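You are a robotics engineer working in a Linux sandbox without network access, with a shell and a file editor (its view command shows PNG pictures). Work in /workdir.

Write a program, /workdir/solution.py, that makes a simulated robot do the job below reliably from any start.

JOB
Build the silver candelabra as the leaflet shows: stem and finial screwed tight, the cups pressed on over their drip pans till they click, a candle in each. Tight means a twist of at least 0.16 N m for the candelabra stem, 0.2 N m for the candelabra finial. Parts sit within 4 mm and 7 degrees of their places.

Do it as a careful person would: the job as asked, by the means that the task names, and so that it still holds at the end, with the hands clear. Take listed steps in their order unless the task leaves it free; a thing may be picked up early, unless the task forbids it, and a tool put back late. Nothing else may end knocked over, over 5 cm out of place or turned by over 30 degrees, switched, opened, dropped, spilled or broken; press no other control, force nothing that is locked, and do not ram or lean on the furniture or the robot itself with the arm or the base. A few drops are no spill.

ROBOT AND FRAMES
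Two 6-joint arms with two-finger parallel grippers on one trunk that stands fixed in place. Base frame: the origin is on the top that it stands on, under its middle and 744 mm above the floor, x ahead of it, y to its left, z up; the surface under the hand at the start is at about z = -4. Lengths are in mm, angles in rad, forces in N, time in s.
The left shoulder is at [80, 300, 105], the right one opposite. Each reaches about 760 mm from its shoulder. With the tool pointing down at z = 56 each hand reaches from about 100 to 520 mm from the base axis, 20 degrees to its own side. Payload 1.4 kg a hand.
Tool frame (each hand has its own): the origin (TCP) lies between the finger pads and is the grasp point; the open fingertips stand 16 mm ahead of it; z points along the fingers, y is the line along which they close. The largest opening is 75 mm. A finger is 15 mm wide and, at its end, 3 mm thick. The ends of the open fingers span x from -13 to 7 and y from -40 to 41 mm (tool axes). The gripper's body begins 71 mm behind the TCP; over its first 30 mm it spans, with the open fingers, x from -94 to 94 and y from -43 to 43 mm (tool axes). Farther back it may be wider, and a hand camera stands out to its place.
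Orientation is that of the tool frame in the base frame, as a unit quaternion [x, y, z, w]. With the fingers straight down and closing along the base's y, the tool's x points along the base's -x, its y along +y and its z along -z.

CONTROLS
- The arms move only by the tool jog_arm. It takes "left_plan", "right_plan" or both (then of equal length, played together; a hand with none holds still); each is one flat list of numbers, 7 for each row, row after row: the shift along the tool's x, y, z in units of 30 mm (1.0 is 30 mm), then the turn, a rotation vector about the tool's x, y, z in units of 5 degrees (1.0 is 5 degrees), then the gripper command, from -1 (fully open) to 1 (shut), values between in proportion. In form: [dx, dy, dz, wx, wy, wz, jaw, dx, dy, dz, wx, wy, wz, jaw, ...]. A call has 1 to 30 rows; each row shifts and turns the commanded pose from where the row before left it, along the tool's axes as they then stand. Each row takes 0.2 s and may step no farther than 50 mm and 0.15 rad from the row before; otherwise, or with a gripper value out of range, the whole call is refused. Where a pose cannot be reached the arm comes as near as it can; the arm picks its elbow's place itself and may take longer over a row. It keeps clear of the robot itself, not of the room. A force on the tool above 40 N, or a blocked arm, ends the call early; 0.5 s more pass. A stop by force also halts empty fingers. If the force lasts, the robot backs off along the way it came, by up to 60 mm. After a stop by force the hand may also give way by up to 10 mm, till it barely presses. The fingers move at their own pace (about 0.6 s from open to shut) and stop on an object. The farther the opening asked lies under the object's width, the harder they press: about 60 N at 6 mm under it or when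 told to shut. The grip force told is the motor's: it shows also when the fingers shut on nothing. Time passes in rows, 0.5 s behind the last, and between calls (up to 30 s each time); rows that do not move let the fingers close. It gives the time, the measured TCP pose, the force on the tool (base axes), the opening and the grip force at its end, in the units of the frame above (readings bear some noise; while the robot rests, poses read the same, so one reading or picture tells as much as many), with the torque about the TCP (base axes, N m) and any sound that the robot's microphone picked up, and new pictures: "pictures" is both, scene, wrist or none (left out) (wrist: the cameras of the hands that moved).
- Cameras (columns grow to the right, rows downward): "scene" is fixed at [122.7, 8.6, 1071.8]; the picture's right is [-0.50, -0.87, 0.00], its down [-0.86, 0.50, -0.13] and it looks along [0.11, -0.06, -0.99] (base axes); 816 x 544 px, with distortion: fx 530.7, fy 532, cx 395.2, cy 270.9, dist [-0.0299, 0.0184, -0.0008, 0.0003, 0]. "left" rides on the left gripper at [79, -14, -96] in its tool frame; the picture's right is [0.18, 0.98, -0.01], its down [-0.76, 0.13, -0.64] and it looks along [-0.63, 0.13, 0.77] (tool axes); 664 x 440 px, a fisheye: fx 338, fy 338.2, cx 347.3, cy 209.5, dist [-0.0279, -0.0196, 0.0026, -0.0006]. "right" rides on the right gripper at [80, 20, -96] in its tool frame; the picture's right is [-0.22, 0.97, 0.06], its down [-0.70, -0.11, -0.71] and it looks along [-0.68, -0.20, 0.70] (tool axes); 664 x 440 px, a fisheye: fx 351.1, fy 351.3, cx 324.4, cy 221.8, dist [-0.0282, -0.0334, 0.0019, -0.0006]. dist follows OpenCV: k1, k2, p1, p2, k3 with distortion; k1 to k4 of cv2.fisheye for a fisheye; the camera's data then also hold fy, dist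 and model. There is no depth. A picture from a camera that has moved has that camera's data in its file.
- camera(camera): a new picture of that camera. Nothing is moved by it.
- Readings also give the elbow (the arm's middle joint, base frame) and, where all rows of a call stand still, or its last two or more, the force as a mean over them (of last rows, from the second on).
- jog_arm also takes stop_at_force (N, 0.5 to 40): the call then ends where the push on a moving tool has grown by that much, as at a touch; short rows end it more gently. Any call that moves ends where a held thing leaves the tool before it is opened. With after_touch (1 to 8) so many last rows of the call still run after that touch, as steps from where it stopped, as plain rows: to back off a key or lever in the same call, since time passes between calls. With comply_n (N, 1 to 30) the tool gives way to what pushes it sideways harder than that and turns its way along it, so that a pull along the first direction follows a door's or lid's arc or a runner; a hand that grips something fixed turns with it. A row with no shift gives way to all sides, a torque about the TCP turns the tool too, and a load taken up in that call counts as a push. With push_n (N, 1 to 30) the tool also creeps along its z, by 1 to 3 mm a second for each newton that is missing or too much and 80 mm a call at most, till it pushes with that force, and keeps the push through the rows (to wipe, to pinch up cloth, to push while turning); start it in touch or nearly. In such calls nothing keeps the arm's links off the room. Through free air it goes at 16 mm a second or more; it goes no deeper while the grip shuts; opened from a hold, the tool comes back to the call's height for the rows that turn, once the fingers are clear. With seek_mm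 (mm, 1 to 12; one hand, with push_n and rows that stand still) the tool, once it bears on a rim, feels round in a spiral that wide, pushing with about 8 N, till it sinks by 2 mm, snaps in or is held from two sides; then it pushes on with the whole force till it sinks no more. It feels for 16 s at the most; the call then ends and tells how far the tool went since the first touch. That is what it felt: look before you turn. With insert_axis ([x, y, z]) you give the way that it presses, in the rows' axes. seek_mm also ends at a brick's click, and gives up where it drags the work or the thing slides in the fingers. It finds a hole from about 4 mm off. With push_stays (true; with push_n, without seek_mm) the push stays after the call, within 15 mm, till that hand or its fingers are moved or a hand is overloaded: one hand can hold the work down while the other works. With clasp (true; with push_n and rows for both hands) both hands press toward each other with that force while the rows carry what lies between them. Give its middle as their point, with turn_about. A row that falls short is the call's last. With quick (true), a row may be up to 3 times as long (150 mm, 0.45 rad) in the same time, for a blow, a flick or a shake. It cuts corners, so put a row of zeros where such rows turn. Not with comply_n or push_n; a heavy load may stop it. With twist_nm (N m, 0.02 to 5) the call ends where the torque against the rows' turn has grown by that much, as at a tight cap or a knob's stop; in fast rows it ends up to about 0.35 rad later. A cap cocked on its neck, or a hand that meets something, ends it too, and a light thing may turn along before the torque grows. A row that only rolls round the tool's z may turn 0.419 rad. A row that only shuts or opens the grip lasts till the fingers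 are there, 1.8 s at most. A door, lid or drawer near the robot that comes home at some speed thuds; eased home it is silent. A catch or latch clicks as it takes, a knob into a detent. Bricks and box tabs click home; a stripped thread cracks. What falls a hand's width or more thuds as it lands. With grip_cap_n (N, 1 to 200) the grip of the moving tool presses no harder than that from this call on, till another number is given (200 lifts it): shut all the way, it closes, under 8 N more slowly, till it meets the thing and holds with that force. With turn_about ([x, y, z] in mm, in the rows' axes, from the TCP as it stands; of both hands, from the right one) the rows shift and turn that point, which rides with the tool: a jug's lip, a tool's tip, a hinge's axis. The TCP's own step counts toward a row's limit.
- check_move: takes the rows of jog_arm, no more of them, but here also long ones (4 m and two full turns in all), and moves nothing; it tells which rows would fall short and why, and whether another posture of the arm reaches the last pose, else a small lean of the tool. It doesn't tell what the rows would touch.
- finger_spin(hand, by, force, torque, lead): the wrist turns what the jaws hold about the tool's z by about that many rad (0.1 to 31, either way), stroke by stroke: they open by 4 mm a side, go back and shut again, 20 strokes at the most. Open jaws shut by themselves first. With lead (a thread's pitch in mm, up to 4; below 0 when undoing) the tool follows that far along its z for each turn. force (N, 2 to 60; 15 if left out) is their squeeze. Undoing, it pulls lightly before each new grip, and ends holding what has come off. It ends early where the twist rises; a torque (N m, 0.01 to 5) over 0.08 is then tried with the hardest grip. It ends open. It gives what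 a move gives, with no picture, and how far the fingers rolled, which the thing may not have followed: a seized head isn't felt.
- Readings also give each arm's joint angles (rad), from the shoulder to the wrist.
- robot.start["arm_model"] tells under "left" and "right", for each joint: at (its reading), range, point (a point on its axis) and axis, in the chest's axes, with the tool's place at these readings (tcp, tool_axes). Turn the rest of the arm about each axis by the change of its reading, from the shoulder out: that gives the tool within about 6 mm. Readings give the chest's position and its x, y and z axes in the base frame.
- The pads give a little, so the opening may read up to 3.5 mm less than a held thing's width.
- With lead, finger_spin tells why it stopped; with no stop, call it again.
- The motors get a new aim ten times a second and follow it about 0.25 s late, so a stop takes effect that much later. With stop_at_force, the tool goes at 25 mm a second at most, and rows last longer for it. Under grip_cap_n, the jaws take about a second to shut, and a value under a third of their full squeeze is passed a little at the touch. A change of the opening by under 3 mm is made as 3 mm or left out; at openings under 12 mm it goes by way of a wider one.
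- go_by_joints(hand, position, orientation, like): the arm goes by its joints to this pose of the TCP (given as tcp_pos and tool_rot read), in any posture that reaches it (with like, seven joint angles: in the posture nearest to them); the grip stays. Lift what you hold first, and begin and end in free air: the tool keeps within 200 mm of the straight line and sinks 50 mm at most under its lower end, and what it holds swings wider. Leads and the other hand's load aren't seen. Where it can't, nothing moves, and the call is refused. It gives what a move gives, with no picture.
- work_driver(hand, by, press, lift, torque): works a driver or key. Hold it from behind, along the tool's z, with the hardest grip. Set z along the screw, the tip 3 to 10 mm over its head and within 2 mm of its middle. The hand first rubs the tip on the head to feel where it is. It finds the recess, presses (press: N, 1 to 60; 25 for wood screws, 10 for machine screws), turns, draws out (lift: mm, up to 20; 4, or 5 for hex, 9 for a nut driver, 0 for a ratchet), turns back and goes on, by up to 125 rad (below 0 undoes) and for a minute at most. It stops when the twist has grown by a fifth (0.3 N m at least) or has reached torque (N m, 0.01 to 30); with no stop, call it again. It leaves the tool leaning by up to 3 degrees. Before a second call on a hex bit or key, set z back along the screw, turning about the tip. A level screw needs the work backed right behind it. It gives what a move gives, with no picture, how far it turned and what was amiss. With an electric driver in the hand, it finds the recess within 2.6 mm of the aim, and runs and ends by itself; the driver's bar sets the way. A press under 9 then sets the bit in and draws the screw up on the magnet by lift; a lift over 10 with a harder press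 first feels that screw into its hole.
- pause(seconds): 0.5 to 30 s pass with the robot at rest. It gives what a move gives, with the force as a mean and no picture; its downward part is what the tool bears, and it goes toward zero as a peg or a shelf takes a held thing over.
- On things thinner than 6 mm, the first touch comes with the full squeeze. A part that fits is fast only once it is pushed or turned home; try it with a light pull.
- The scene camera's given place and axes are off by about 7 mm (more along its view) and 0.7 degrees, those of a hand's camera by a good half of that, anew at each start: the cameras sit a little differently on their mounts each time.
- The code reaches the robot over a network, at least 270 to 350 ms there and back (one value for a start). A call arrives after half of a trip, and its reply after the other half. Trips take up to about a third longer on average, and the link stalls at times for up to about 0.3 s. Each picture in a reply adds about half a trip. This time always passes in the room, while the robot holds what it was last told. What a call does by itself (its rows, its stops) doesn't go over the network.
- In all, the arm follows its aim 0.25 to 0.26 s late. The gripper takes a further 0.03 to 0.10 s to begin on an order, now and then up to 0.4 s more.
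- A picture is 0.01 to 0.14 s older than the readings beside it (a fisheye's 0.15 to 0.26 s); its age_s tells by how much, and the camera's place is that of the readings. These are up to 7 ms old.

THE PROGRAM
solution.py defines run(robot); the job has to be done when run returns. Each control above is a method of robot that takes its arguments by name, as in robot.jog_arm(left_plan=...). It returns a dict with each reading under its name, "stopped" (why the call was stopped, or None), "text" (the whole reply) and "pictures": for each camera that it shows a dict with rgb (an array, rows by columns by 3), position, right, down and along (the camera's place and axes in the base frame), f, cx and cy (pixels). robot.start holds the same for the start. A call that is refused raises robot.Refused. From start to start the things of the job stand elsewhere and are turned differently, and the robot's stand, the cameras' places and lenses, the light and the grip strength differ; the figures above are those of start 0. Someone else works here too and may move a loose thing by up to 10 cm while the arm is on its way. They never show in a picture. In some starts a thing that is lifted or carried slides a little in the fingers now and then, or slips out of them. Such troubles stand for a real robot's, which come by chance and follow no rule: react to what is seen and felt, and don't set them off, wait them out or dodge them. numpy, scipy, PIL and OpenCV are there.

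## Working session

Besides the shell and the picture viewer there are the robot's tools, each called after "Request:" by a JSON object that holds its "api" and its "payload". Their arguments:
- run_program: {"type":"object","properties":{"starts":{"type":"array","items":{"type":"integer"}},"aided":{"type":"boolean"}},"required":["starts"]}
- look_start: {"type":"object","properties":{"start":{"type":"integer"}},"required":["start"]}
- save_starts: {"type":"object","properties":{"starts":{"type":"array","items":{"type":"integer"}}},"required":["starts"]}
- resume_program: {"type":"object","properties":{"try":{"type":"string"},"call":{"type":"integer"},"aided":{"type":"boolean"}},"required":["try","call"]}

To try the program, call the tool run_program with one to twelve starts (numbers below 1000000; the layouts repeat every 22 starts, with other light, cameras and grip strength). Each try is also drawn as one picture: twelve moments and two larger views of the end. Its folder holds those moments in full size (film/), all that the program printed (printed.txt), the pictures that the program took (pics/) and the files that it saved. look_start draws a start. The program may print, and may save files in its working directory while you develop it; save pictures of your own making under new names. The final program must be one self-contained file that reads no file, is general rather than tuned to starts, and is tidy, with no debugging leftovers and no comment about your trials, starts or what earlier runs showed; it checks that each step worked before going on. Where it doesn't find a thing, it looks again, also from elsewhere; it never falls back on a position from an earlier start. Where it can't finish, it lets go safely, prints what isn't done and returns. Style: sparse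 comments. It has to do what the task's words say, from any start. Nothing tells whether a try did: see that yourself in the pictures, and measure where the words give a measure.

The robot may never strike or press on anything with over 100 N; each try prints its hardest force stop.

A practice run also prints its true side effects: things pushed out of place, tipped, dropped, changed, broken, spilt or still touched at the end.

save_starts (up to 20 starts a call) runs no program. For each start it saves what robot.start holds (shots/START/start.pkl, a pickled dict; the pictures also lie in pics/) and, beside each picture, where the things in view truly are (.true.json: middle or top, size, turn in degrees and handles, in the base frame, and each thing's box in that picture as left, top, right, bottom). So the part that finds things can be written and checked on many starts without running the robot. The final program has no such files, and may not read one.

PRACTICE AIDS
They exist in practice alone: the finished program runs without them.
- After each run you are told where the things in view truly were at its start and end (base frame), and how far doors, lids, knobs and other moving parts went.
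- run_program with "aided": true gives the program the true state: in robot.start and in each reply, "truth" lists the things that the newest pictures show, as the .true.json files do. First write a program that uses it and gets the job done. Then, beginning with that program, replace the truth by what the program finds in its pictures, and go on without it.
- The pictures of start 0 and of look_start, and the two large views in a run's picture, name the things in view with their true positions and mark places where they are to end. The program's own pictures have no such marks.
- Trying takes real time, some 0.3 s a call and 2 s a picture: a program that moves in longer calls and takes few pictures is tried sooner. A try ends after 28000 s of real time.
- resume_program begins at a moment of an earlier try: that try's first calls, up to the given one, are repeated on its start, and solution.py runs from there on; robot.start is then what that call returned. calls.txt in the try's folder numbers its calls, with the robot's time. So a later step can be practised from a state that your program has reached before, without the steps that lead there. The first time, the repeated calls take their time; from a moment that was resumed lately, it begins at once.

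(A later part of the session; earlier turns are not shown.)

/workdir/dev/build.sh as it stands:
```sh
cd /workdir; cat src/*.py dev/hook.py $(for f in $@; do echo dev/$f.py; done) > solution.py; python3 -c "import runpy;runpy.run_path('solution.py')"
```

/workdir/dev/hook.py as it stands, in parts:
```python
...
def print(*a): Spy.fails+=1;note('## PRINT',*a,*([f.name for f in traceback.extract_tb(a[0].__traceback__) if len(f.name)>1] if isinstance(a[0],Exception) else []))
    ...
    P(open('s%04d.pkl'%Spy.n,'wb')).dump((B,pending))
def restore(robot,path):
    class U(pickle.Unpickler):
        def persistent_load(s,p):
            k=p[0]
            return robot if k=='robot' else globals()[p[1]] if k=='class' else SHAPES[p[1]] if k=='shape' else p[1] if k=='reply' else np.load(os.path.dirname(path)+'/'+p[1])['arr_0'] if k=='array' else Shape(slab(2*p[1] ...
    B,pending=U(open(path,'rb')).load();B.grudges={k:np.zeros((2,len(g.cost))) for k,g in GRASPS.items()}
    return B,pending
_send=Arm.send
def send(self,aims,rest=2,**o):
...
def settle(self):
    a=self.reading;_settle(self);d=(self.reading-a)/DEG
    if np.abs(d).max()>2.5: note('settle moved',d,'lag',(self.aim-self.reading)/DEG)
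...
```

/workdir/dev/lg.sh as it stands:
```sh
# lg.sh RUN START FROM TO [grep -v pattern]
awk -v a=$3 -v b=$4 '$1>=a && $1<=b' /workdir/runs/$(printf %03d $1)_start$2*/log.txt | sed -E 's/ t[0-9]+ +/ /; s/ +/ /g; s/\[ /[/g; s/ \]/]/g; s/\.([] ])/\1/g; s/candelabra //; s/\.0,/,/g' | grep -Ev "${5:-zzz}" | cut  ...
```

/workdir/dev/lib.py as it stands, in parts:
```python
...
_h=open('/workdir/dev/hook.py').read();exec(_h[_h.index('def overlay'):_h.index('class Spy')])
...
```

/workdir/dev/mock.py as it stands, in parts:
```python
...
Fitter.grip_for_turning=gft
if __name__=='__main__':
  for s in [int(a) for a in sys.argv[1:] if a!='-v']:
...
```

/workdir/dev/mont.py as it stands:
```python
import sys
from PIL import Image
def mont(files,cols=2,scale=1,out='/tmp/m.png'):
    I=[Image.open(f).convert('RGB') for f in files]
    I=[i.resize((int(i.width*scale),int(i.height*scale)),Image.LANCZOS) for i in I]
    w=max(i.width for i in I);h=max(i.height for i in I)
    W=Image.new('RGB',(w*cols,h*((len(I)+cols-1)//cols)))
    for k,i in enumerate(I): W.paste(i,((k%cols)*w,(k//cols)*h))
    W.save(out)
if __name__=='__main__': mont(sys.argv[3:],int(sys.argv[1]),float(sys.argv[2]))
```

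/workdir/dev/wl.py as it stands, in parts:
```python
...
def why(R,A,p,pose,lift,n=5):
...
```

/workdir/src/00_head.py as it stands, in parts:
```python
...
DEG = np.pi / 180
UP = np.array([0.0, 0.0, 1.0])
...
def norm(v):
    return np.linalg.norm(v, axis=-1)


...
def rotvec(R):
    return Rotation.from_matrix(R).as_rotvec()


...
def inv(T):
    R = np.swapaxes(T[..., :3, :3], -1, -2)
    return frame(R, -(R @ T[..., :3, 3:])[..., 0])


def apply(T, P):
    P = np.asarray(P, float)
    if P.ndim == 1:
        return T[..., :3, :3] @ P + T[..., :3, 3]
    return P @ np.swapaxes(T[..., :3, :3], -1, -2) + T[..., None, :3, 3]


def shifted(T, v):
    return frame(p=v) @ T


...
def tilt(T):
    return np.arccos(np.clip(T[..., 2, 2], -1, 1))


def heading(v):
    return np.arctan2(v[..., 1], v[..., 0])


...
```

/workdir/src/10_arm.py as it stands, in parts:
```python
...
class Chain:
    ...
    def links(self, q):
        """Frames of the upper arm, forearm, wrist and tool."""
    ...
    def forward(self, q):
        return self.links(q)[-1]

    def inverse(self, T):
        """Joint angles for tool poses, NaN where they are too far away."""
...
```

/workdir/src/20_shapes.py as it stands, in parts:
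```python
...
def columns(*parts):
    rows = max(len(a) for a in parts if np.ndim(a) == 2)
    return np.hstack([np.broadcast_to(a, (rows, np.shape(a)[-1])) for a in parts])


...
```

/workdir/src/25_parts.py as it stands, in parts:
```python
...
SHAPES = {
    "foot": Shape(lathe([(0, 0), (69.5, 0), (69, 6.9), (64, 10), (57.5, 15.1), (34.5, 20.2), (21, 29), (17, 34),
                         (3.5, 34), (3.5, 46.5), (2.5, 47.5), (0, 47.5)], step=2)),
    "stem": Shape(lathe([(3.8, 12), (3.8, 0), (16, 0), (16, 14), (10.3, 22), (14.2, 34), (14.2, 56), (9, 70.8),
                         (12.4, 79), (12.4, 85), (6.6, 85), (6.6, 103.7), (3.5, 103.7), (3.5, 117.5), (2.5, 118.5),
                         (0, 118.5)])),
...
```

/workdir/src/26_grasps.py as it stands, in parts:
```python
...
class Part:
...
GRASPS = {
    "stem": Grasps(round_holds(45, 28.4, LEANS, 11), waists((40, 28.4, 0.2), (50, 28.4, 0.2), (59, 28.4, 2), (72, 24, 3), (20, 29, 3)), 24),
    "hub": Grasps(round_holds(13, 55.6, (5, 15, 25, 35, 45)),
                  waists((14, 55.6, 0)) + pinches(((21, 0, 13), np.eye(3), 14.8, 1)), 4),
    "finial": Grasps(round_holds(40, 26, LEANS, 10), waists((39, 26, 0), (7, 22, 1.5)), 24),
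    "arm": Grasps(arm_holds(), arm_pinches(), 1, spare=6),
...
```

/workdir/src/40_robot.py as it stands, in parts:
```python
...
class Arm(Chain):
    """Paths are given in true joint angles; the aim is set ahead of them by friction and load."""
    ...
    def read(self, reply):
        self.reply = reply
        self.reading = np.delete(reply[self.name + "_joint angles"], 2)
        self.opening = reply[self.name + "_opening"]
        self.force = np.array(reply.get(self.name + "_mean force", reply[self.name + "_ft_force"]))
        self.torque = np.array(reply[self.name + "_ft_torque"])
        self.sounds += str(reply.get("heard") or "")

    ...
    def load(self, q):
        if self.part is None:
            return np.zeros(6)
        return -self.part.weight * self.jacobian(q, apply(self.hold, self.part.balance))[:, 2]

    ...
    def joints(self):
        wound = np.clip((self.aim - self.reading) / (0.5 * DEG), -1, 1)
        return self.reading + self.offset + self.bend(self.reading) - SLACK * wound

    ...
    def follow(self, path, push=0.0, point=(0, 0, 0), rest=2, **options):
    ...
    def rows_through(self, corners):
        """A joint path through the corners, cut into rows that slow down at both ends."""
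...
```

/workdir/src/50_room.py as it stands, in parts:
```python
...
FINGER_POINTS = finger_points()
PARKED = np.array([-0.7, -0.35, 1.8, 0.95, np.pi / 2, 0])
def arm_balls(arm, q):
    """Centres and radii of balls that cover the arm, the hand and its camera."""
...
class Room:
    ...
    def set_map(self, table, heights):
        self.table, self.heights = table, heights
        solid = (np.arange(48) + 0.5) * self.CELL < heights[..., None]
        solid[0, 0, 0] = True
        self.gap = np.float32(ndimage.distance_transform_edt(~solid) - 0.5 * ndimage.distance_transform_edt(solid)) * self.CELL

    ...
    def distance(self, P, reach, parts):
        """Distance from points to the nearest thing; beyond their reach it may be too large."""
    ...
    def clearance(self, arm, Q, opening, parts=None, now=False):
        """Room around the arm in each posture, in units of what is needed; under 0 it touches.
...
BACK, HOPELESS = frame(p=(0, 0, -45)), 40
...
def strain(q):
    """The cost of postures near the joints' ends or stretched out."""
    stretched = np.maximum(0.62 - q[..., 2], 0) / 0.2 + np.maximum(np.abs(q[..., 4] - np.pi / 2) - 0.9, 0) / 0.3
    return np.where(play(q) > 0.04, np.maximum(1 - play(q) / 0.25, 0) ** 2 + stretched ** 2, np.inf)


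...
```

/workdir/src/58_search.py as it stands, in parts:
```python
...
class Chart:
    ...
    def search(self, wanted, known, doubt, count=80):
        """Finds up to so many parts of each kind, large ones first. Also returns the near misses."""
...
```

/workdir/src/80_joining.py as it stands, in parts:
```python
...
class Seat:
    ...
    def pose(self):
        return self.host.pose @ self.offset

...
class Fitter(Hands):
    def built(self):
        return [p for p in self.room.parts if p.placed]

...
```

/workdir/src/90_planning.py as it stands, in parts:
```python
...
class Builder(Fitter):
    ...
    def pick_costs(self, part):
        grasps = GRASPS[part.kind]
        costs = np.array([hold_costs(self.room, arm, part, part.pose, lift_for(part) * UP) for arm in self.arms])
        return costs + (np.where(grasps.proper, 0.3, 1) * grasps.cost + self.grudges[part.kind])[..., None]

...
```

```bash
cd /workdir; sh dev/lg.sh 25 8 763 800; ls runs/025_start8 | grep -E 'f078[0-9]'
```

```text
763 peek [348.5 -121.9 116.5] [755, 758, 763]
763 refit llr host6 0.26 [-0 0.5 0.2] [0 0 -1.3]
763 inspect llr hub 0.29 [0.4 -0 0.7] [-1.4 0.9 -0]
763 inspect llr stem 0.27 [-0.1 -0.7 0.1] [0.6 -0 0.6]
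763 inspect llr arm 0.25 [0.1 0.1 -0.4] [1.3 1.3 0.7]
763 inspect llr arm 0.25 [-0.3 0.1 0.3] [0.2 0.7 1]
763 inspect llr finial 0.26 [0.6 1 0.5] [-1 0.8 0.6]
763 # carry arm [527 -466 7] r 111 1.2 0.1 seat [353 -154 137] lean 71
766 pick r arm 0.22 [1.9 1.9 0.7] [-0.4 2.6 -1.3]
770 find_hold r arm 0.27 [-0.1 -0.1 -1.4] [2.8 -2.6 4]
770 picked 7.6
770 T arm [530, -459, 42.0] yaw 110.0 tilt 81 d [12.3 7.7 -5.7]
770 insert
777 find_hold r arm 0.32 [0.4 0.8 0] [-0.2 0.8 -1.6]
777 anchor r host6 0.26 [-1.6 -0.8 -1.3] [-0.2 0.2 -0.5]
777 anchor r host3 0.29 [0 -0 0.1] [-0.1 0.1 -0]
777 anchor l host6 0.27 [-0.1 -0.2 -0.4] [-0.1 0.3 -0.1]
777 anchor l host3 0.25 [0.6 0.6 0.3] [-0.2 0.3 0.1]
777 gauge rl arm 0.33 [0.3 0.3 0.2] [0.6 -0.5 -0.1]
777 T arm [381, -190, 189.0] yaw -65.0 tilt 2 d [6.7 3.9 -3.5]
781 find_hold r arm 0.29 [0.8 0.7 0.8] [-0 0.4 -0.1]
781 anchor r host6 0.26 [-0.3 -0.5 -0.6] [-0.4 0.2 -0]
781 anchor r host3 0.30 [0 0.1 0.1] [-0 0 -0.5]
781 anchor l host6 0.28 [-0.2 -0.5 -0.4] [-0.1 0.4 0]
781 anchor l host3 0.27 [0.5 0.4 0.2] [-0.2 0.3 -0]
781 gauge rl arm 0.31 [-0.8 -0.6 -0.1] [0.3 -1 1.4]
781 T arm [378, -186, 165.0] yaw -64.0 tilt 7 d [6.4 3.4 -3.9]
783 start [-1.4 -2.4 21.9] tilt [-4.8 4.9 -0.8] F [0.2 -0.4 -1]
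784 slid [-0.9 3.1 19] tilt [-5 5.8 1.4] F [-4.4 -0.3 1.5]
785 upright [-0.8 2.6 19.4] tilt [0.7 0.4 0.2] F [-1.9 -0.9 4.3]
789 find_hold r arm 0.28 [-0.7 -0.4 -1.2] [0.7 0.7 0.8]
789 anchor r host6 0.30 [-0.3 -1.3 0.2] [-0.7 0.3 0]
789 anchor r host3 0.30 [-0 -0 0.1] [-0.3 0.1 -0]
789 anchor l host6 0.28 [-0 -0.3 -0.5] [-0.2 0.4 0.2]
789 anchor l host3 0.28 [0.5 0.3 0.4] [-0.3 0.1 -0.1]
789 gauge rl arm 0.27 [-1.4 -1.6 -0.8] [-0.7 0.6 0.8]
789 T arm [377, -186, 167.0] yaw -62.0 tilt 7 d [7.6 4.5 -2.9]
792 start [-0.5 2.1 23.1] tilt [5.9 -0.9 -0] F [-0.3 -0.6 -1.2]
793 slid [0.4 -5.5 14.2] tilt [6.5 0.2 -0.1] F [7.3 2.7 -0.2]
794 upright [0.5 -5.8 2.8] tilt [-0.9 -0.1 0.1] F [1.6 0.3 -2.3]
799 find_hold r arm 0.28 [0.5 0.1 0.6] [-1.1 0.8 -2.5]
799 anchor r host6 0.18 [-0.7 -0.2 -1.2] [-0.2 0.2 -0]
799 anchor r host3 0.24 [-0.4 -0.6 0.1] [-0.1 0.1 0.1]
799 anchor l host6 0.23 [-1.4 -2.5 -0] [0 0.7 -0.3]
799 anchor l host3 0.25 [0.2 -0.3 -0.1] [-0.2 0.3 -0.2]
799 gauge rl arm 0.32 [1.6 1.5 0.3] [1.4 -1.8 -1.9]
799 T arm [378, -188, 167.0] yaw -67.0 tilt 4 d [6.8 1.7 -4]
f0780_anchor_host3.jpg
f0780_anchor_host6.jpg
f0780_find_hold_arm.jpg
f0780_gauge_arm.jpg
f0781_anchor_host3.jpg
f0781_anchor_host6.jpg
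f0781_gauge_arm.jpg
f0788_anchor_host3.jpg
f0788_anchor_host6.jpg
f0788_find_hold_arm.jpg
f0788_gauge_arm.jpg
f0789_anchor_host3.jpg
f0789_anchor_host6.jpg
f0789_gauge_arm.jpg
```

```bash
cd /workdir; export OMP_NUM_THREADS=1; R=runs/025_start8; python3 dev/mont.py 3 1.5 $R/f0788_anchor_host6.jpg $R/f0788_anchor_host3.jpg $R/f0788_gauge_arm.jpg $R/f0789_anchor_host6.jpg $R/f0789_anchor_host3.jpg $R/f0789_gauge_arm.jpg; grep -E ' T .*(hub|foot)' $R/log.txt | cut -c1-150 | tail -3; cat > /tmp/a.py <<'E'
exec(open('/workdir/dev/lib.py').read())
for n in (342,493,583,615,653,671,736,763,788,789):
  try: d=pickle.load(open('/workdir/runs/025_start8/v%04d.pkl'%n,'rb'))
  except: continue
  print(n,[(t['name'][-5:],t['centre'],t['yaw']) for t in d['truth'] if t['name'] in('candelabra hub','candelabra foot')],[(k,p[:3,3].round(1),round(heading(p[:3,0])/DEG,1),round(tilt(p)/DEG,1)) for k,p,pl in d['parts'] if k in('hub','foot')])
E
python3 /tmp/a.py
```

```text
330 t804    T candelabra hub [349.0, -132.0, 146.0] yaw -152.0 tilt 7 d [ 5.6  3.9 -2.2]
337 t817    T candelabra hub [351.0, -132.0, 124.0] yaw -152.0 tilt 1 d [ 5.8  3.7 -1.6]
342 t825    T candelabra hub [351.0, -131.0, 123.0] yaw -152.0 tilt 0 d [ 6.3  4.6 -2.7]
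342 [(' foot', [351.0, -131.0, 17.0], -102.0), ('a hub', [351.0, -131.0, 123.0], -152.0)] [('foot', array([ 345.1, -135.4,   -4.3]), np.float64(-2.2), np.float64(0.2)), ('hub', array([ 345.3, -135.5,  114.6]), np.float64(27.9), np.float64(0.8))]
493 [(' foot', [351.0, -131.0, 17.0], -102.0), ('a hub', [351.0, -132.0, 123.0], -152.0)] [('foot', array([ 345.1, -135.4,   -4.3]), np.float64(-2.2), np.float64(0.2)), ('hub', array([ 344.6, -136.3,  114. ]), np.float64(27.4), np.float64(0.6))]
583 [(' foot', [351.0, -131.0, 17.0], -102.0), ('a hub', [351.0, -132.0, 123.0], -152.0)] [('foot', array([ 344.5, -135. ,   -3.6]), np.float64(-2.1), np.float64(0.2)), ('hub', array([ 343.9, -135.9,  114.7]), np.float64(27.5), np.float64(0.6))]
615 [(' foot', [351.0, -131.0, 17.0], -102.0), ('a hub', [351.0, -132.0, 123.0], -152.0)] [('foot', array([ 344.5, -135. ,   -3.6]), np.float64(-2.1), np.float64(0.2)), ('hub', array([ 343.9, -135.9,  114.7]), np.float64(27.5), np.float64(0.6))]
653 [(' foot', [351.0, -131.0, 17.0], -102.0), ('a hub', [351.0, -132.0, 123.0], -153.0)] [('foot', array([ 344.5, -135. ,   -3.6]), np.float64(-2.1), np.float64(0.2)), ('hub', array([ 343.9, -135.9,  114.7]), np.float64(27.5), np.float64(0.6))]
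671 [(' foot', [351.0, -131.0, 17.0], -102.0), ('a hub', [351.0, -132.0, 123.0], -153.0)] [('foot', array([ 344.5, -135. ,   -3.6]), np.float64(-2.1), np.float64(0.2)), ('hub', array([ 343.9, -135.9,  114.7]), np.float64(27.5), np.float64(0.6))]
763 [(' foot', [351.0, -131.0, 17.0], -102.0), ('a hub', [351.0, -132.0, 123.0], -153.0)] [('foot', array([ 344.5, -135. ,   -3.6]), np.float64(-2.1), np.float64(0.2)), ('hub', array([ 343.9, -135.9,  114.7]), np.float64(27.5), np.float64(0.6))]
788 [(' foot', [351.0, -131.0, 17.0], -102.0), ('a hub', [351.0, -132.0, 123.0], -153.0)] [('foot', array([ 344.5, -134.5,   -3.4]), np.float64(-3.4), np.float64(0.2)), ('hub', array([ 343.9, -135.4,  114.9]), np.float64(26.3), np.float64(0.6))]
789 [(' foot', [351.0, -131.0, 17.0], -102.0), ('a hub', [351.0, -132.0, 123.0], -153.0)] [('foot', array([ 344.5, -134.5,   -3.4]), np.float64(-3.4), np.float64(0.2)), ('hub', array([ 343.9, -135.4,  114.9]), np.float64(26.3), np.float64(0.6))]
```

View /tmp/m.png

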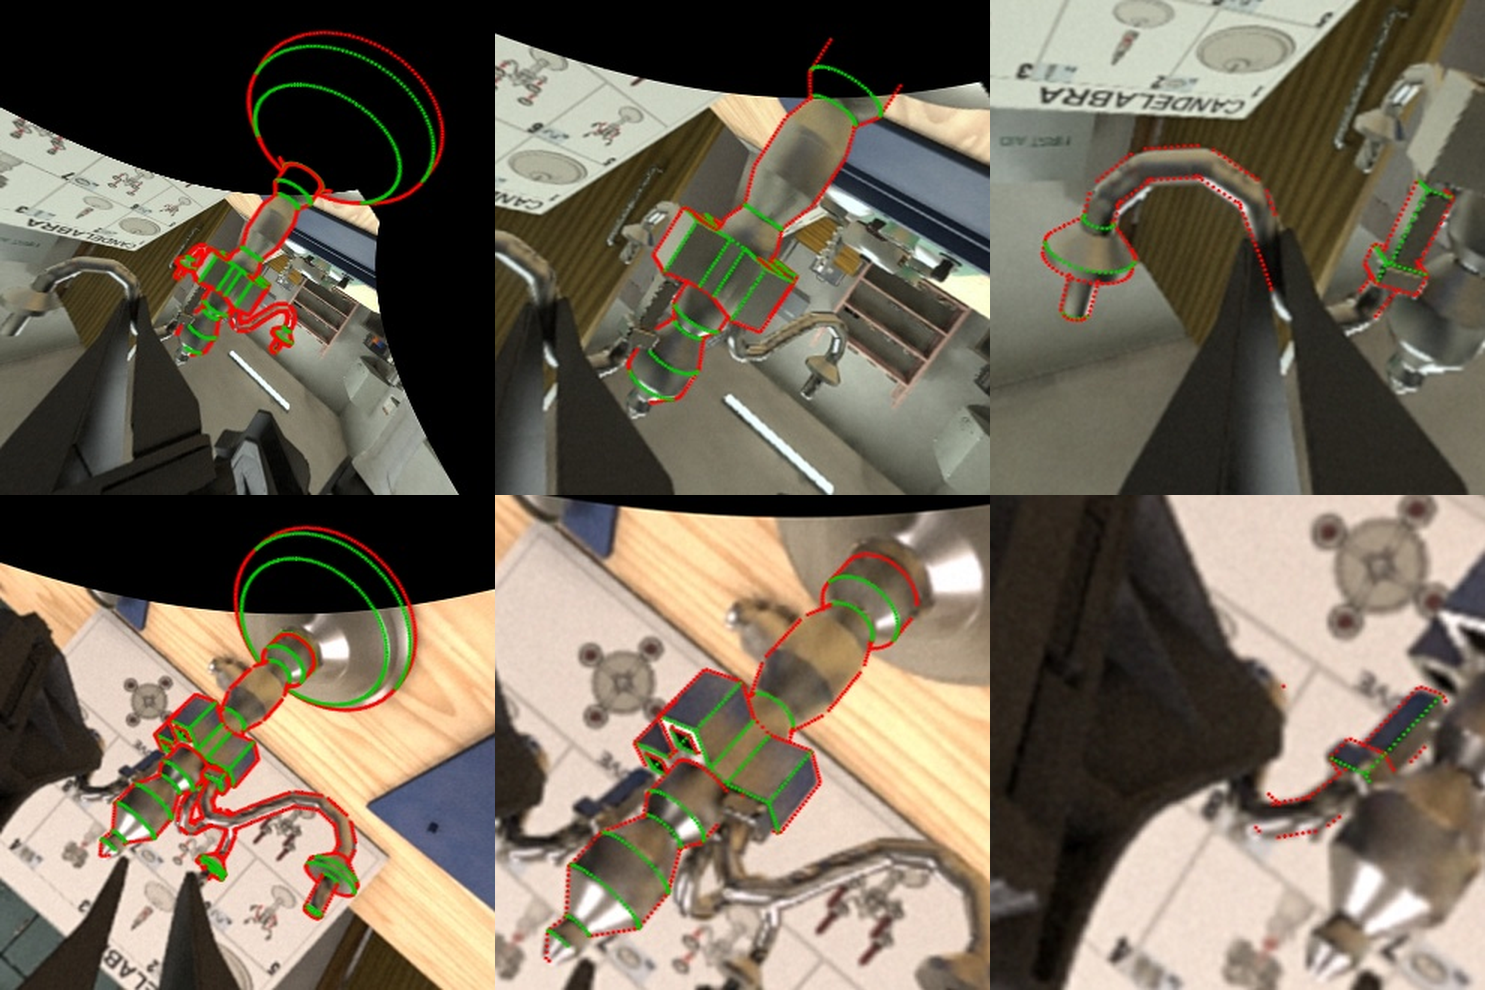

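```bash
cd /workdir; export OMP_NUM_THREADS=1; cat dev/wl.py; cat >> dev/lib.py <<'E'
exec(_h[_h.index('def restore'):_h.index('_send=Arm.send')])
def CP(run,start,n): return restore(None,glob.glob('/workdir/runs/%03d_start%d*/s%04d.pkl'%(run,start,n))[0])
E
ls runs/025_start0/s*.pkl runs/025_start15/s*.pkl | xargs -n1 basename | tr '\n' ' '; sed -n '/^class Shape/,/^def hand_bodies/p' src/20_shapes.py | head -90; grep -n 'PLAIN' src/58_search.py | head -3
```

```text
def world(H,s):
    W=pickle.load(open(f'/workdir/dev/cal/W{s}.pkl','rb'));R=H.room
    R.parts=[Part(k,p) for k,p in W['parts']];R.fixtures=[Part(k,p,Shape(slab(2*b[0],-b[1],b[1],0,6)) if k=='mat' else None) for k,p,b in W['fix']]
    R.set_map(W['table'],W['heights']);H.ground=Ground.__new__(Ground);H.ground.top=W['top'];H.ground.table=W['table'];H.ground.trays=[f for f in R.fixtures if 'tray' in f.kind]
    return H
def why(R,A,p,pose,lift,n=5):
    G=GRASPS[p.kind];C=hold_costs(R,A,p,pose,lift,roughly=True)+(G.cost*~G.proper)[:,None]
    for f in np.argsort(C.ravel())[:n]:
        k,j=np.unravel_index(f,C.shape);T=pose@G.poses[k,j];o=[]
        if C[k,j]>99: break
        for U in (T,T@BACK,shifted(T,lift*UP)):
            q=A.inverse(U)[None];fx,gap=R.fixtures,R.gap;R.fixtures=[];R.gap=gap*0+999;c={'self':R.clearance(A,q,G.opening[k],[])[0]}
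            for x in R.parts+fx: c[x.kind]=min(c.get(x.kind,9),R.clearance(A,q,G.opening[k],[x])[0]+1e-3)
            R.gap=gap;c['map']=R.clearance(A,q,G.opening[k],[])[0]+1e-3;R.fixtures=fx;w=min(c,key=c.get);o.append('%s %.1f'%(w,c[w]))
        print(A.name[0],k,'%.1f tilt%.0f roll%.0f'%(C[k,j],180-tilt(T)/DEG,np.arcsin(T[2,1])/DEG),o)
s0103.pkl s0111.pkl s0134.pkl s0199.pkl s0208.pkl s0236.pkl s0251.pkl s0262.pkl s0288.pkl s0398.pkl s0407.pkl s0430.pkl s0437.pkl s0537.pkl s0544.pkl s0565.pkl s0574.pkl s0598.pkl s0608.pkl s0630.pkl s0641.pkl s0659.pkl s0666.pkl s0689.pkl s0698.pkl s0723.pkl s0743.pkl sends.pkl s0103.pkl s0111.pkl s0135.pkl s0200.pkl s0211.pkl s0239.pkl s0257.pkl s0266.pkl s0290.pkl s0303.pkl s0320.pkl s0339.pkl sends.pkl class Shape:
    def __init__(self, *solids):
        self.fields = [s[0] for s in solids]
        self.rings = np.vstack([np.zeros((0, 8))] + [r for s in solids for r in s[1]])
        creases = np.vstack([c for s in solids for c in s[2]])
        self.creases = creases[self.distance(creases[:, :3]) > -0.6]
        c, a, r = self.rings[:, :3], self.rings[:, 3:6], self.rings[:, 6:7]
        skin = [c + r * (np.cos(t) * np.cross(a, [0, 1, 0]) + [0, np.sin(t), 0]) for t in np.arange(16) * np.pi / 8]
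        self.skin = np.vstack(skin + [self.creases[:, :3]])
        self.sparse = self.skin[np.unique(np.round(self.skin / 6), axis=0, return_index=True)[1]]
        self.box = np.array([self.skin.min(0) - 2, self.skin.max(0) + 2])
        self.centre = self.box.mean(0)
        self.radius = norm(self.skin - self.centre).max()

    def distance(self, X):
        return np.min([f(X) for f in self.fields], axis=0)

    def hides(self, P, eye, slack=-0.35):
        """Which of the points lie behind this shape as seen from the eye."""
        d = unit(eye - P) + 1e-9
        walls = (self.box[:, None] - P) / d
        enter, leave = np.maximum(walls.min(0).max(1), 1), walls.max(0).min(1)
        close = enter < leave
        if close.any():
            t = np.linspace(enter[close], leave[close], int(min((leave - enter).max() / 1.5, 45)) + 2, axis=1)
            close[close] = self.distance(P[close, None] + d[close, None] * t[..., None]).min(1) < slack
        return close

    def edges(self, eye, thin=1):
        """Visible outline and crease points, with their tangents and weights."""
        rings, creases = self.rings[::thin], self.creases[::thin]
        c, a, r, s = rings[:, :3], rings[:, 3:6], rings[:, 6:7], rings[:, 7:8]
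        height = ((eye - c) * a).sum(1, keepdims=True)
        across = eye - c - height * a
        cos = (r - s * height) / (norm(across)[:, None] + 1e-9)
        has = np.abs(cos[:, 0]) < 0.98
        sin = np.sqrt(np.maximum(1 - cos ** 2, 0))
        P, T = [], []
        for sign in (-1, 1):
            e = cos * unit(across) + sign * sin * np.cross(a, unit(across))
            P.append((c + r * e)[has])
            T.append(unit(a - s * e)[has])
        look = unit(eye - creases[:, :3])
        m, n = creases[:, 6:9], creases[:, 9:]
        fm, fn = (m * look).sum(1), (n * look).sum(1)
        seen = np.maximum(fm, fn) > 0
        inner = np.where((m * n).sum(1) < 0.6, 0.7, 0.35)
        weight = np.r_[np.ones(2 * has.sum()), np.where(fm * fn < 0, 1, inner)[seen]]
        P, T = np.vstack(P + [creases[seen, :3]]), np.vstack(T + [creases[seen, 3:6]])
        free = ~self.hides(P, eye)
        return P[free], T[free], weight[free]
6:PLAIN = {"foot": 0.26, "candle": 0.42, "pan": 0.3, "hub": 0.18, "stem": 0.17, "arm": 0.2, "finial": 0.17, "cup": 0.18}
142:        return score / PLAIN[part.kind] * min(1, seen / 2.2) ** 0.5 - 0.08 * misfit
```

```bash
cd /workdir; export OMP_NUM_THREADS=1; cat > /tmp/a.py <<'E'
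exec(open('/workdir/dev/lib.py').read());exec(open('/workdir/dev/wl.py').read())
B,(_,arm,seat)=CP(25,0,407);R=B.room
T=seat.pose@inv(arm.hold);print(arm.hold,inv(GRASPS['arm'].poses[173,0]))
for U in (T,T@BACK,shifted(T,seat.lift)):
    q=arm.inverse(U);print(q,strain(q),U[2,:3],{p.kind:round(R.clearance(arm,q[None],arm.opening+12,[p])[0],1) for p in B.built()+[Part('arm',seat.pose)]},R.clearance(arm,q[None],20,[]))
B,_=CP(25,15,303);R=B.room;p=[p for p in R.parts if p.kind=='finial'][0]
print(p.pose)
pc=B.pick_costs(p);print(pc.min((1,2)))
for A in B.arms: why(R,A,p,p.pose,14,4)
A=B.arms[1];k,j=np.unravel_index(pc[1].argmin(),pc[1].shape);print(k,j);T=p.pose@GRASPS['finial'].poses[116,pc[1,116].argmin()]@BACK;q=A.inverse(T);print(q,T)
b,r=arm_balls(A,q);d=norm(b[:,None]-b[None])-r[:,None]-r[None]
for i in range(17,len(r)): print(i,b[i].round(),r[i],d[i,:14].min().round(),d[i,:14].argmin(),(norm(b[i]-A.base+70*UP)-42-r[i]).round()) if d[i,:14].min()<45 else 0
E
python3 /tmp/a.py; grep -h "robot's body\|other arm\|itself" runs/0*/log.txt | cut -c1-200 | head -20
```

```text
[[  0.52  -0.3   -0.8   -7.42]
 [  0.8   -0.17   0.58 -29.1 ]
 [ -0.31  -0.94   0.15  23.04]
 [  0.     0.     0.     1.  ]] [[  0.55  -0.25  -0.79  -8.25]
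 [  0.77  -0.21   0.6  -29.09]
 [ -0.32  -0.94   0.08  20.93]
 [  0.     0.     0.     1.  ]]
[ 0.63  0.16  2.76 -1.5   1.49  0.64] inf [-0.8   0.58  0.16] {'foot': np.float64(8.2), 'hub': np.float64(4.7), 'stem': np.float64(8.2), 'finial': np.float64(8.2), 'arm': np.float64(3.4)} [8.2]
[ 0.62  0.07  2.94 -1.59  1.48  0.65] inf [-0.8   0.58  0.16] {'foot': np.float64(7.0), 'hub': np.float64(7.0), 'stem': np.float64(7.0), 'finial': np.float64(7.0), 'arm': np.float64(7.0)} [7.]
[ 0.66 -0.07  2.71 -1.22  1.52  0.64] 0.0 [-0.8   0.58  0.16] {'foot': np.float64(15.0), 'hub': np.float64(15.0), 'stem': np.float64(15.0), 'finial': np.float64(15.0), 'arm': np.float64(8.3)} [14.96]
[[  -0.95    0.01   -0.31  124.95]
 [  -0.31   -0.03    0.95 -234.34]
 [   0.      1.      0.03    5.74]
 [   0.      0.      0.      1.  ]]
[12.27  5.67]
l 15 0.1 tilt16 roll-0 ['plate -6.9', 'self -0.2', 'plate -4.0']
l 13 0.1 tilt22 roll-0 ['plate -7.5', 'self 0.1', 'plate -4.0']
l 11 0.1 tilt27 roll-0 ['plate -7.0', 'self 0.9', 'plate -4.0']
l 9 0.1 tilt31 roll-0 ['plate -7.0', 'mast 1.3', 'plate -4.0']
r 16 0.1 tilt8 roll0 ['plate -6.3', 'self 0.9', 'plate -4.7']
r 14 0.1 tilt16 roll0 ['plate -7.0', 'self 1.1', 'plate -4.3']
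r 12 0.1 tilt22 roll0 ['plate -7.0', 'mast 1.7', 'plate -4.3']
r 10 0.1 tilt27 roll0 ['plate -7.2', 'mast 1.0', 'plate -4.3']
116 19
[ 0.42 -0.4   2.43  1.36  1.2  -1.48] [[   0.22   -0.91   -0.34  142.47]
 [  -0.92   -0.31    0.24 -241.58]
 [  -0.33    0.26   -0.91   58.15]
 [   0.      0.      0.      1.  ]]
17 [  75. -291.  360.] 36.0 35.0 12 247.0
47 [ 128. -230.  148.] 12.0 44.0 1 96.0
48 [ 133. -248.  142.] 12.0 35.0 1 85.0
49 [ 137. -267.  135.] 12.0 30.0 0 76.0
127 t332 !! {'left hand out of reach, approached as far as the arm can': "row 5 (row 5: the arm would meet the robot's body; short by 4.0 mm and 0.0 rad)"}
304 t736 !! {'stopped': "stopped in row 21 (right hand): the arm was blocked (arm near the robot's body); the commanded pose is now the measured one", 'stops so far': 1, 's
306 t739 !! {'right hand out of reach, approached as far as the arm can': "row 5 (row 5: the arm would meet the robot's body; short by 10.0 mm and 0.052 rad)", 'stops so fa
308 t743 !! {'right hand out of reach, approached as far as the arm can': "row 9 (row 9: the arm would meet the robot's body; short by 8.0 mm and 0.052 rad)", 'stops so far
308 t743 ## PRINT the right arm stopped: row 9 (row 9: the arm would meet the robot's body; short by 8.0 mm and 0.052 rad) build install carry pick reach move follow send send
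323 t781 !! {'right hand out of reach, approached as far as the arm can': "row 24 (row 24: the arm would meet the robot's body; short by 7.0 mm and 0.052 rad)", 'stops so f
325 t784 !! {'right hand out of reach, approached as far as the arm can': "row 6 (row 6: the arm would meet the robot's body; short by 4.0 mm and 0.017 rad)", 'stops so far
327 t788 !! {'right hand out of reach, approached as far as the arm can': "row 8 (row 8: the arm would meet the robot's body; short by 11.0 mm and 0.052 rad)", 'stops so fa
327 t788 ## PRINT the right arm stopped: row 8 (row 8: the arm would meet the robot's body; short by 11.0 mm and 0.052 rad) build install carry pick reach move follow send send
113 t285 !! {'left hand out of reach, approached as far as the arm can': "row 5 (row 5: the arm would meet the robot's body; short by 6.0 mm and 0.052 rad)"}
118 t293 !! {'left hand out of reach, approached as far as the arm can': "row 7 (row 7: the arm would meet the robot's body; short by 4.0 mm and 0.07 rad)"}
120 t296 !! {'left hand out of reach, approached as far as the arm can': "row 4 (row 4: the arm would meet the robot's body; short by 11.0 mm and 0.052 rad)"}
122 t299 !! {'left hand out of reach, approached as far as the arm can': "row 7 (row 7: the arm would meet the robot's body; short by 9.0 mm and 0.052 rad)"}
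124 t305 !! {'left hand out of reach, approached as far as the arm can': "row 18 (row 18: the arm would meet the robot's body; short by 25.0 mm and 0.087 rad)"}
126 t308 !! {'left hand out of reach, approached as far as the arm can': "row 3 (row 3: the arm would meet the robot's body; short by 34.0 mm and 0.122 rad)"}
128 t310 !! {'left hand out of reach, approached as far as the arm can': "row 1 (row 1: the arm would meet the robot's body; short by 9.0 mm and 0.052 rad)"}
130 t312 !! {'left hand out of reach, approached as far as the arm can': "row 1 (row 1: the arm would meet the robot's body; short by 13.0 mm and 0.052 rad)"}
132 t314 !! {'left hand out of reach, approached as far as the arm can': "row 1 (row 1: the arm would meet the robot's body; short by 7.0 mm and 0.017 rad)"}
134 t316 !! {'left hand out of reach, approached as far as the arm can': "row 1 (row 1: the arm would meet the robot's body; short by 11.0 mm and 0.035 rad)"}
136 t322 !! {'left hand out of reach, approached as far as the arm can': "row 4 (row 4: the arm would meet the robot's body; short by 25.0 mm and 0.122 rad)"}
```

```bash
cd /workdir; export OMP_NUM_THREADS=1; cat > dev/xs.py <<'E'
def run(robot):
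    B=Builder(robot);R=B.room;R.set_map(-50.0,R.heights*0);rng=np.random.default_rng(int(robot.start['left_tcp_pos'][2]*10))
    for a in B.arms: a.follow(a.rows_through(np.array([a.joints(),PARKED])));a.settle()
    out=[]
    for n in range(500):
        a=B.arms[n%2]
        while True:
            Q=rng.uniform([-1.6,-0.8,0.6,-1.5,0.6,-2],[1.9,1.2,3.0,1.5,2.55,2],(400,6));T=a.forward(Q)
            ok=(T[:,2,3]>0)&(T[:,2,3]<260)&(T[:,2,2]<0.2)&(T[:,0,3]>-20)&(np.abs(a.inverse(T)-Q).max(1)<1e-3)
            Q=Q[ok];c=R.clearance(a,Q,75,[]);Q=Q[(c>-3)&(c<5)]
            if len(Q): q=Q[0];break
        s=1-(1-np.linspace(0,1,31))**2.0
        via=q+[0,-0.5,-0.5,0,0,0];via[1]=max(via[1],-0.6)
        P=np.vstack([np.linspace(a.aim,via,9),via+(q-via)*np.linspace(0,1,23)[1:,None]])
        T=a.forward(P);st=inv(T[:-1])@T[1:]
        rows=columns(st[:,:3,3]/30,rotvec(st[:,:3,:3])/(5*DEG),[-1.0]).round(9)
        try: r=robot.check_move(**{a.name+'_plan':rows.ravel().tolist()})
        except robot.Refused as e: out.append((a.name,P,'REF '+str(e)));continue
        out.append((a.name,P,r['text']))
    pickle.dump(out,open('self.pkl','wb'))
E
sh dev/build.sh xs
```

```text
(no output)
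```

Request:
{"api": "run_program", "payload": {"starts": [0,1]}}

```text
start 0: the program ran to its end; ended at 188 s after 504 calls; force stops 0; side effects: none; picture: runs/026_start0/film.png
truly, at the start (base frame, mm): candelabra foot middle [420.0, -33.0, 19.0], turned -105.0 degrees; candelabra hub middle [129.0, -17.0, 7.0], turned -159.0 degrees; candelabra arm middle [308.0, 127.0, 9.0], turned 5.0 degrees; drip pan middle [222.0, -205.0, 17.0], turned 53.0 degrees; red candle middle [224.0, -328.0, 51.0], turned 178.0 degrees; candelabra arm middle [220.0, 199.0, 11.0], turned -106.0 degrees; drip pan middle [302.0, -203.0, 17.0], turned 6.0 degrees; red candle middle [307.0, -355.0, 51.0], turned -177.0 degrees; candelabra arm middle [297.0, 265.0, 15.0], turned -109.0 degrees; drip pan middle [382.0, -200.0, 17.0], turned -7.0 degrees; red candle middle [387.0, -352.0, 51.0], turned 108.0 degrees; candelabra arm middle [617.0, 263.0, 5.0], turned -153.0 degrees; drip pan middle [462.0, -197.0, 17.0], turned 87.0 degrees; red candle middle [467.0, -349.0, 51.0], turned -44.0 degrees; candelabra stem middle [441.0, 84.0, 11.0], turned -153.0 degrees; candelabra finial middle [156.0, 282.0, 9.0], turned 59.0 degrees
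truly, at the end (base frame, mm): candelabra foot middle [420.0, -33.0, 19.0], turned -105.0 degrees; candelabra hub middle [129.0, -17.0, 7.0], turned -159.0 degrees; candelabra arm middle [308.0, 127.0, 9.0], turned 5.0 degrees; drip pan middle [222.0, -205.0, 17.0], turned 53.0 degrees; red candle middle [224.0, -328.0, 51.0], turned 178.0 degrees; candelabra arm middle [220.0, 199.0, 11.0], turned -106.0 degrees; drip pan middle [302.0, -203.0, 17.0], turned 6.0 degrees; red candle middle [307.0, -355.0, 51.0], turned -177.0 degrees; candelabra arm middle [297.0, 265.0, 15.0], turned -109.0 degrees; drip pan middle [382.0, -200.0, 17.0], turned -7.0 degrees; red candle middle [387.0, -352.0, 51.0], turned 108.0 degrees; candelabra arm middle [617.0, 263.0, 5.0], turned -153.0 degrees; drip pan middle [462.0, -197.0, 17.0], turned 87.0 degrees; red candle middle [467.0, -349.0, 51.0], turned -44.0 degrees; candelabra stem middle [441.0, 84.0, 11.0], turned -153.0 degrees; candelabra finial middle [156.0, 282.0, 9.0], turned 59.0 degrees

start 1: the program ran to its end; ended at 188 s after 504 calls; force stops 0; side effects: none; picture: runs/026_start1/film.png
truly, at the start (base frame, mm): candelabra foot middle [430.0, -404.0, 15.0], turned -61.0 degrees; candelabra hub middle [616.0, -614.0, 11.0], turned -8.0 degrees; candelabra arm middle [167.0, -298.0, 1.0], turned 135.0 degrees; drip pan middle [453.0, -174.0, 13.0], turned 56.0 degrees; red candle middle [402.0, -31.0, 47.0], turned -160.0 degrees; candelabra arm middle [201.0, -391.0, 0.0], turned -67.0 degrees; drip pan middle [378.0, -201.0, 13.0], turned 142.0 degrees; red candle middle [327.0, -58.0, 47.0], turned -40.0 degrees; candelabra arm middle [459.0, -272.0, 0.0], turned 179.0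 degrees; drip pan middle [303.0, -228.0, 13.0], turned 178.0 degrees; red candle middle [252.0, -85.0, 47.0], turned 148.0 degrees; candelabra arm middle [675.0, -751.0, 3.0], turned 45.0 degrees; drip pan middle [227.0, -255.0, 13.0], turned -36.0 degrees; red candle middle [176.0, -112.0, 47.0], turned -74.0 degrees; candelabra stem middle [547.0, -389.0, 6.0], turned 162.0 degrees; candelabra finial middle [493.0, -240.0, 5.0], turned -119.0 degrees
truly, at the end (base frame, mm): candelabra foot middle [430.0, -404.0, 15.0], turned -61.0 degrees; candelabra hub middle [616.0, -614.0, 11.0], turned -8.0 degrees; candelabra arm middle [167.0, -298.0, 1.0], turned 135.0 degrees; drip pan middle [453.0, -174.0, 13.0], turned 56.0 degrees; red candle middle [402.0, -31.0, 47.0], turned -160.0 degrees; candelabra arm middle [201.0, -391.0, 0.0], turned -67.0 degrees; drip pan middle [378.0, -201.0, 13.0], turned 142.0 degrees; red candle middle [327.0, -58.0, 47.0], turned -40.0 degrees; candelabra arm middle [459.0, -272.0, 0.0], turned 179.0 degrees; drip pan middle [303.0, -228.0, 13.0], turned 178.0 degrees; red candle middle [252.0, -85.0, 47.0], turned 148.0 degrees; candelabra arm middle [675.0, -751.0, 3.0], turned 45.0 degrees; drip pan middle [227.0, -255.0, 13.0], turned -36.0 degrees; red candle middle [176.0, -112.0, 47.0], turned -74.0 degrees; candelabra stem middle [547.0, -389.0, 6.0], turned 162.0 degrees; candelabra finial middle [493.0, -240.0, 5.0], turned -119.0 degrees
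```

```bash
cd /workdir; export OMP_NUM_THREADS=1; cat > dev/t13.py <<'E'
exec(open('/workdir/dev/lib.py').read());import re,collections
D=sum([pickle.load(open(f'/workdir/runs/026_start{s}/self.pkl','rb')) for s in (0,1)],[])
print(collections.Counter(re.sub(r'[\d.]+','N',t)[:110] for _,_,t in D).most_common(6))
hit,free=[],[]
for h,P,t in D:
    m=re.search(r"row (\d+): the arm would meet the robot's body",t)
    if m: hit.append((h,P[int(m[1])]));free.append((h,P[int(m[1])-1]))
    elif 'every row' in t: free.append((h,P[-1]))
print(len(hit),len(free))
G={'fore':range(16,22),'j5':range(22,24),'j4':[24],'barrel':range(25,29),'cam':[29],'brk':range(30,35),'plate':range(35,50)}
def feats(h,q):
    a=Chain(h);b,r=arm_balls(a,q);T=a.forward(q);F=FINGER_POINTS+[0,37.5,0];F=apply(T,np.vstack([F,F*[1,-1,1]]))
    o={}
    for g,ix in [*G.items(),('fing',None)]:
        P,rr=(F,np.zeros(len(F))) if ix is None else (b[list(ix)],r[list(ix)])
        if g not in('fore',): o[g+'-upper']=(norm(P[:,None]-b[:14])-r[:14]-rr[:,None]).min()
        if g in('cam','brk','plate','fing'): o[g+'-fore']=(norm(P[:,None]-b[16:22])-r[16:22]-rr[:,None]).min()
        o[g+'-base']=(norm(P-a.base+70*UP)-42-rr).min()
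        o[g+'-mast']=(SHAPES['mast'].distance(P)-rr).min()
    return o
if __name__=='__main__':
  H=[feats(*x) for x in hit];Fr=[feats(*x) for x in free]
  for k in H[0]:
    f=np.sort([x[k] for x in Fr]);hh=np.array([x[k] for x in H if min(x,key=x.get)==k])
    print('%-13s free min'%k,f[:4].round(),'hit n',len(hh),np.percentile(hh,[10,50,90,100]).round() if len(hh) else '')
E
python3 dev/t13.py
```

```text
[('every row is in reach', 666), ("left hand would fall short: row N (row N: the arm would meet the robot's body; short by N mm and N rad; no cle", 24), ("right hand would fall short: row N, N, N (row N: the arm would meet the robot's body; short by N mm and N rad;", 23), ("left hand would fall short: row N, N (row N: the arm would meet the robot's body; short by N mm and N rad; no ", 20), ("right hand would fall short: row N, N (row N: the arm would meet the robot's body; short by N mm and N rad; no", 18), ("right hand would fall short: row N (row N: the arm would meet the robot's body; short by N mm and N rad; no cl", 18)]
277 943
fore-base     free min [69. 69. 70. 73.] hit n 0 
fore-mast     free min [-28. -25. -22. -21.] hit n 6 [-16.  -2.  19.  36.]
j5-upper      free min [61. 62. 63. 66.] hit n 0 
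j5-base       free min [61. 84. 84. 85.] hit n 0 
j5-mast       free min [-50. -44. -36. -31.] hit n 22 [-34.  -4.  27.  44.]
j4-upper      free min [64. 72. 72. 73.] hit n 0 
j4-base       free min [113. 113. 116. 121.] hit n 0 
j4-mast       free min [-24. -21. -17. -13.] hit n 1 [6. 6. 6. 6.]
barrel-upper  free min [10. 13. 15. 15.] hit n 8 [ 8. 20. 50. 51.]
barrel-base   free min [28. 33. 34. 35.] hit n 0 
barrel-mast   free min [-51. -46. -28. -24.] hit n 6 [-48. -21. -14. -11.]
cam-upper     free min [-6. -6. -6. -5.] hit n 63 [-5.  4. 26. 44.]
cam-fore      free min [57. 59. 61. 61.] hit n 0 
cam-base      free min [-4.  0. 11. 15.] hit n 3 [-9. -6.  3.  5.]
cam-mast      free min [-22. -20. -17. -16.] hit n 8 [-20.  -8.  -4.  -3.]
brk-upper     free min [5. 5. 5. 6.] hit n 0 
brk-fore      free min [54. 54. 55. 55.] hit n 0 
brk-base      free min [ 7. 11. 22. 26.] hit n 0 
brk-mast      free min [-33. -29. -14. -12.] hit n 3 [-25. -23. -13. -11.]
plate-upper   free min [ 6. 10. 11. 12.] hit n 11 [ 8. 19. 38. 42.]
plate-fore    free min [87. 87. 87. 87.] hit n 0 
plate-base    free min [ 4.  6.  6. 17.] hit n 3 [-1.  1.  8. 10.]
plate-mast    free min [-24. -22. -17. -17.] hit n 4 [-15. -11.   3.   9.]
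fing-upper    free min [3. 3. 5. 5.] hit n 84 [ 3. 12. 33. 48.]
fing-fore     free min [118. 118. 118. 118.] hit n 0 
fing-base     free min [0. 2. 2. 5.] hit n 33 [ 3. 22. 55. 65.]
fing-mast     free min [-29. -29. -28. -27.] hit n 22 [-28. -11.  17.  27.]
```

```bash
cd /workdir; export OMP_NUM_THREADS=1; cat > /tmp/a.py <<'E'
__name__='x';exec(open('/workdir/dev/t13.py').read())
g=np.stack(np.meshgrid(np.arange(-100,101,12),np.arange(-48,49,12),np.arange(-200,21,12),indexing='ij'),-1).reshape(-1,3).astype(float)
gw=np.stack(np.meshgrid(np.arange(-40,101,12),[0],np.arange(-100,21,12),indexing='ij'),-1).reshape(-1,3).astype(float)
gf=np.stack(np.meshgrid(np.arange(0,260,20),[0],np.arange(0,80,20),indexing='ij'),-1).reshape(-1,3).astype(float)
names=[('tool',x) for x in g]+[('wrist',x) for x in gw]+[('fore',x) for x in gf]
def seg(P,a,b):
    t=np.clip((P-a)@(b-a)/((b-a)@(b-a)+1e-9),0,1);return norm(P-a-t[:,None]*(b-a))
def F(h,q):
    a=Chain(h);L=a.links(q);P=np.vstack([apply(L[3],g*[1,a.side,1]),apply(L[2],gw),apply(L[1],gf)]);u=lambda z,y=0:apply(L[0],[0,y,z])
    return np.float32([seg(P,u(0),u(0)),seg(P,u(40),u(220)),seg(P,u(264),u(264)),seg(P,a.base-100*UP,a.base-50*UP),seg(P,0*UP,900*UP),seg(P,np.array([60,-400,0]),np.array([60,400,0]))])
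O=['shoulder','upper','elbow','base','mast','rail']
H=np.array([F(*x) for x in hit]);Fr=np.array([F(*x) for x in free]);Rm=np.sort(Fr,0)[1];Rm[Rm>150]=0
C=H<Rm;left=np.ones(len(H),bool)
for _ in range(14):
    s=C[left].sum(0);o,i=np.unravel_index(s.argmax(),s.shape);print(O[o],names[i],Rm[o,i].round(),s.max());left&=~C[:,o,i]
print(left.sum())
E
python3 /tmp/a.py
```

```text
[('every row is in reach', 666), ("left hand would fall short: row N (row N: the arm would meet the robot's body; short by N mm and N rad; no cle", 24), ("right hand would fall short: row N, N, N (row N: the arm would meet the robot's body; short by N mm and N rad;", 23), ("left hand would fall short: row N, N (row N: the arm would meet the robot's body; short by N mm and N rad; no ", 20), ("right hand would fall short: row N, N (row N: the arm would meet the robot's body; short by N mm and N rad; no", 18), ("right hand would fall short: row N (row N: the arm would meet the robot's body; short by N mm and N rad; no cl", 18)]
277 943
shoulder ('tool', array([-40.,   0., -56.])) 108.0 14
shoulder ('tool', array([ -4., -36., -68.])) 73.0 13
shoulder ('tool', array([  56.,   12., -116.])) 70.0 10
shoulder ('tool', array([-76., -48., -68.])) 68.0 9
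shoulder ('tool', array([  92.,   12., -116.])) 56.0 8
base ('tool', array([  8.,  48., -68.])) 91.0 8
shoulder ('tool', array([-76.,  36., -56.])) 75.0 7
base ('tool', array([ -4., -36., -80.])) 77.0 7
upper ('tool', array([-28.,   0., -56.])) 116.0 6
base ('tool', array([ -88.,   36., -116.])) 78.0 6
shoulder ('tool', array([ 68.,  12., -20.])) 28.0 5
mast ('tool', array([  68.,   48., -140.])) 17.0 5
rail ('tool', array([-100.,  -36., -128.])) 42.0 5
rail ('tool', array([-88.,  24.,  16.])) 17.0 5
169
```

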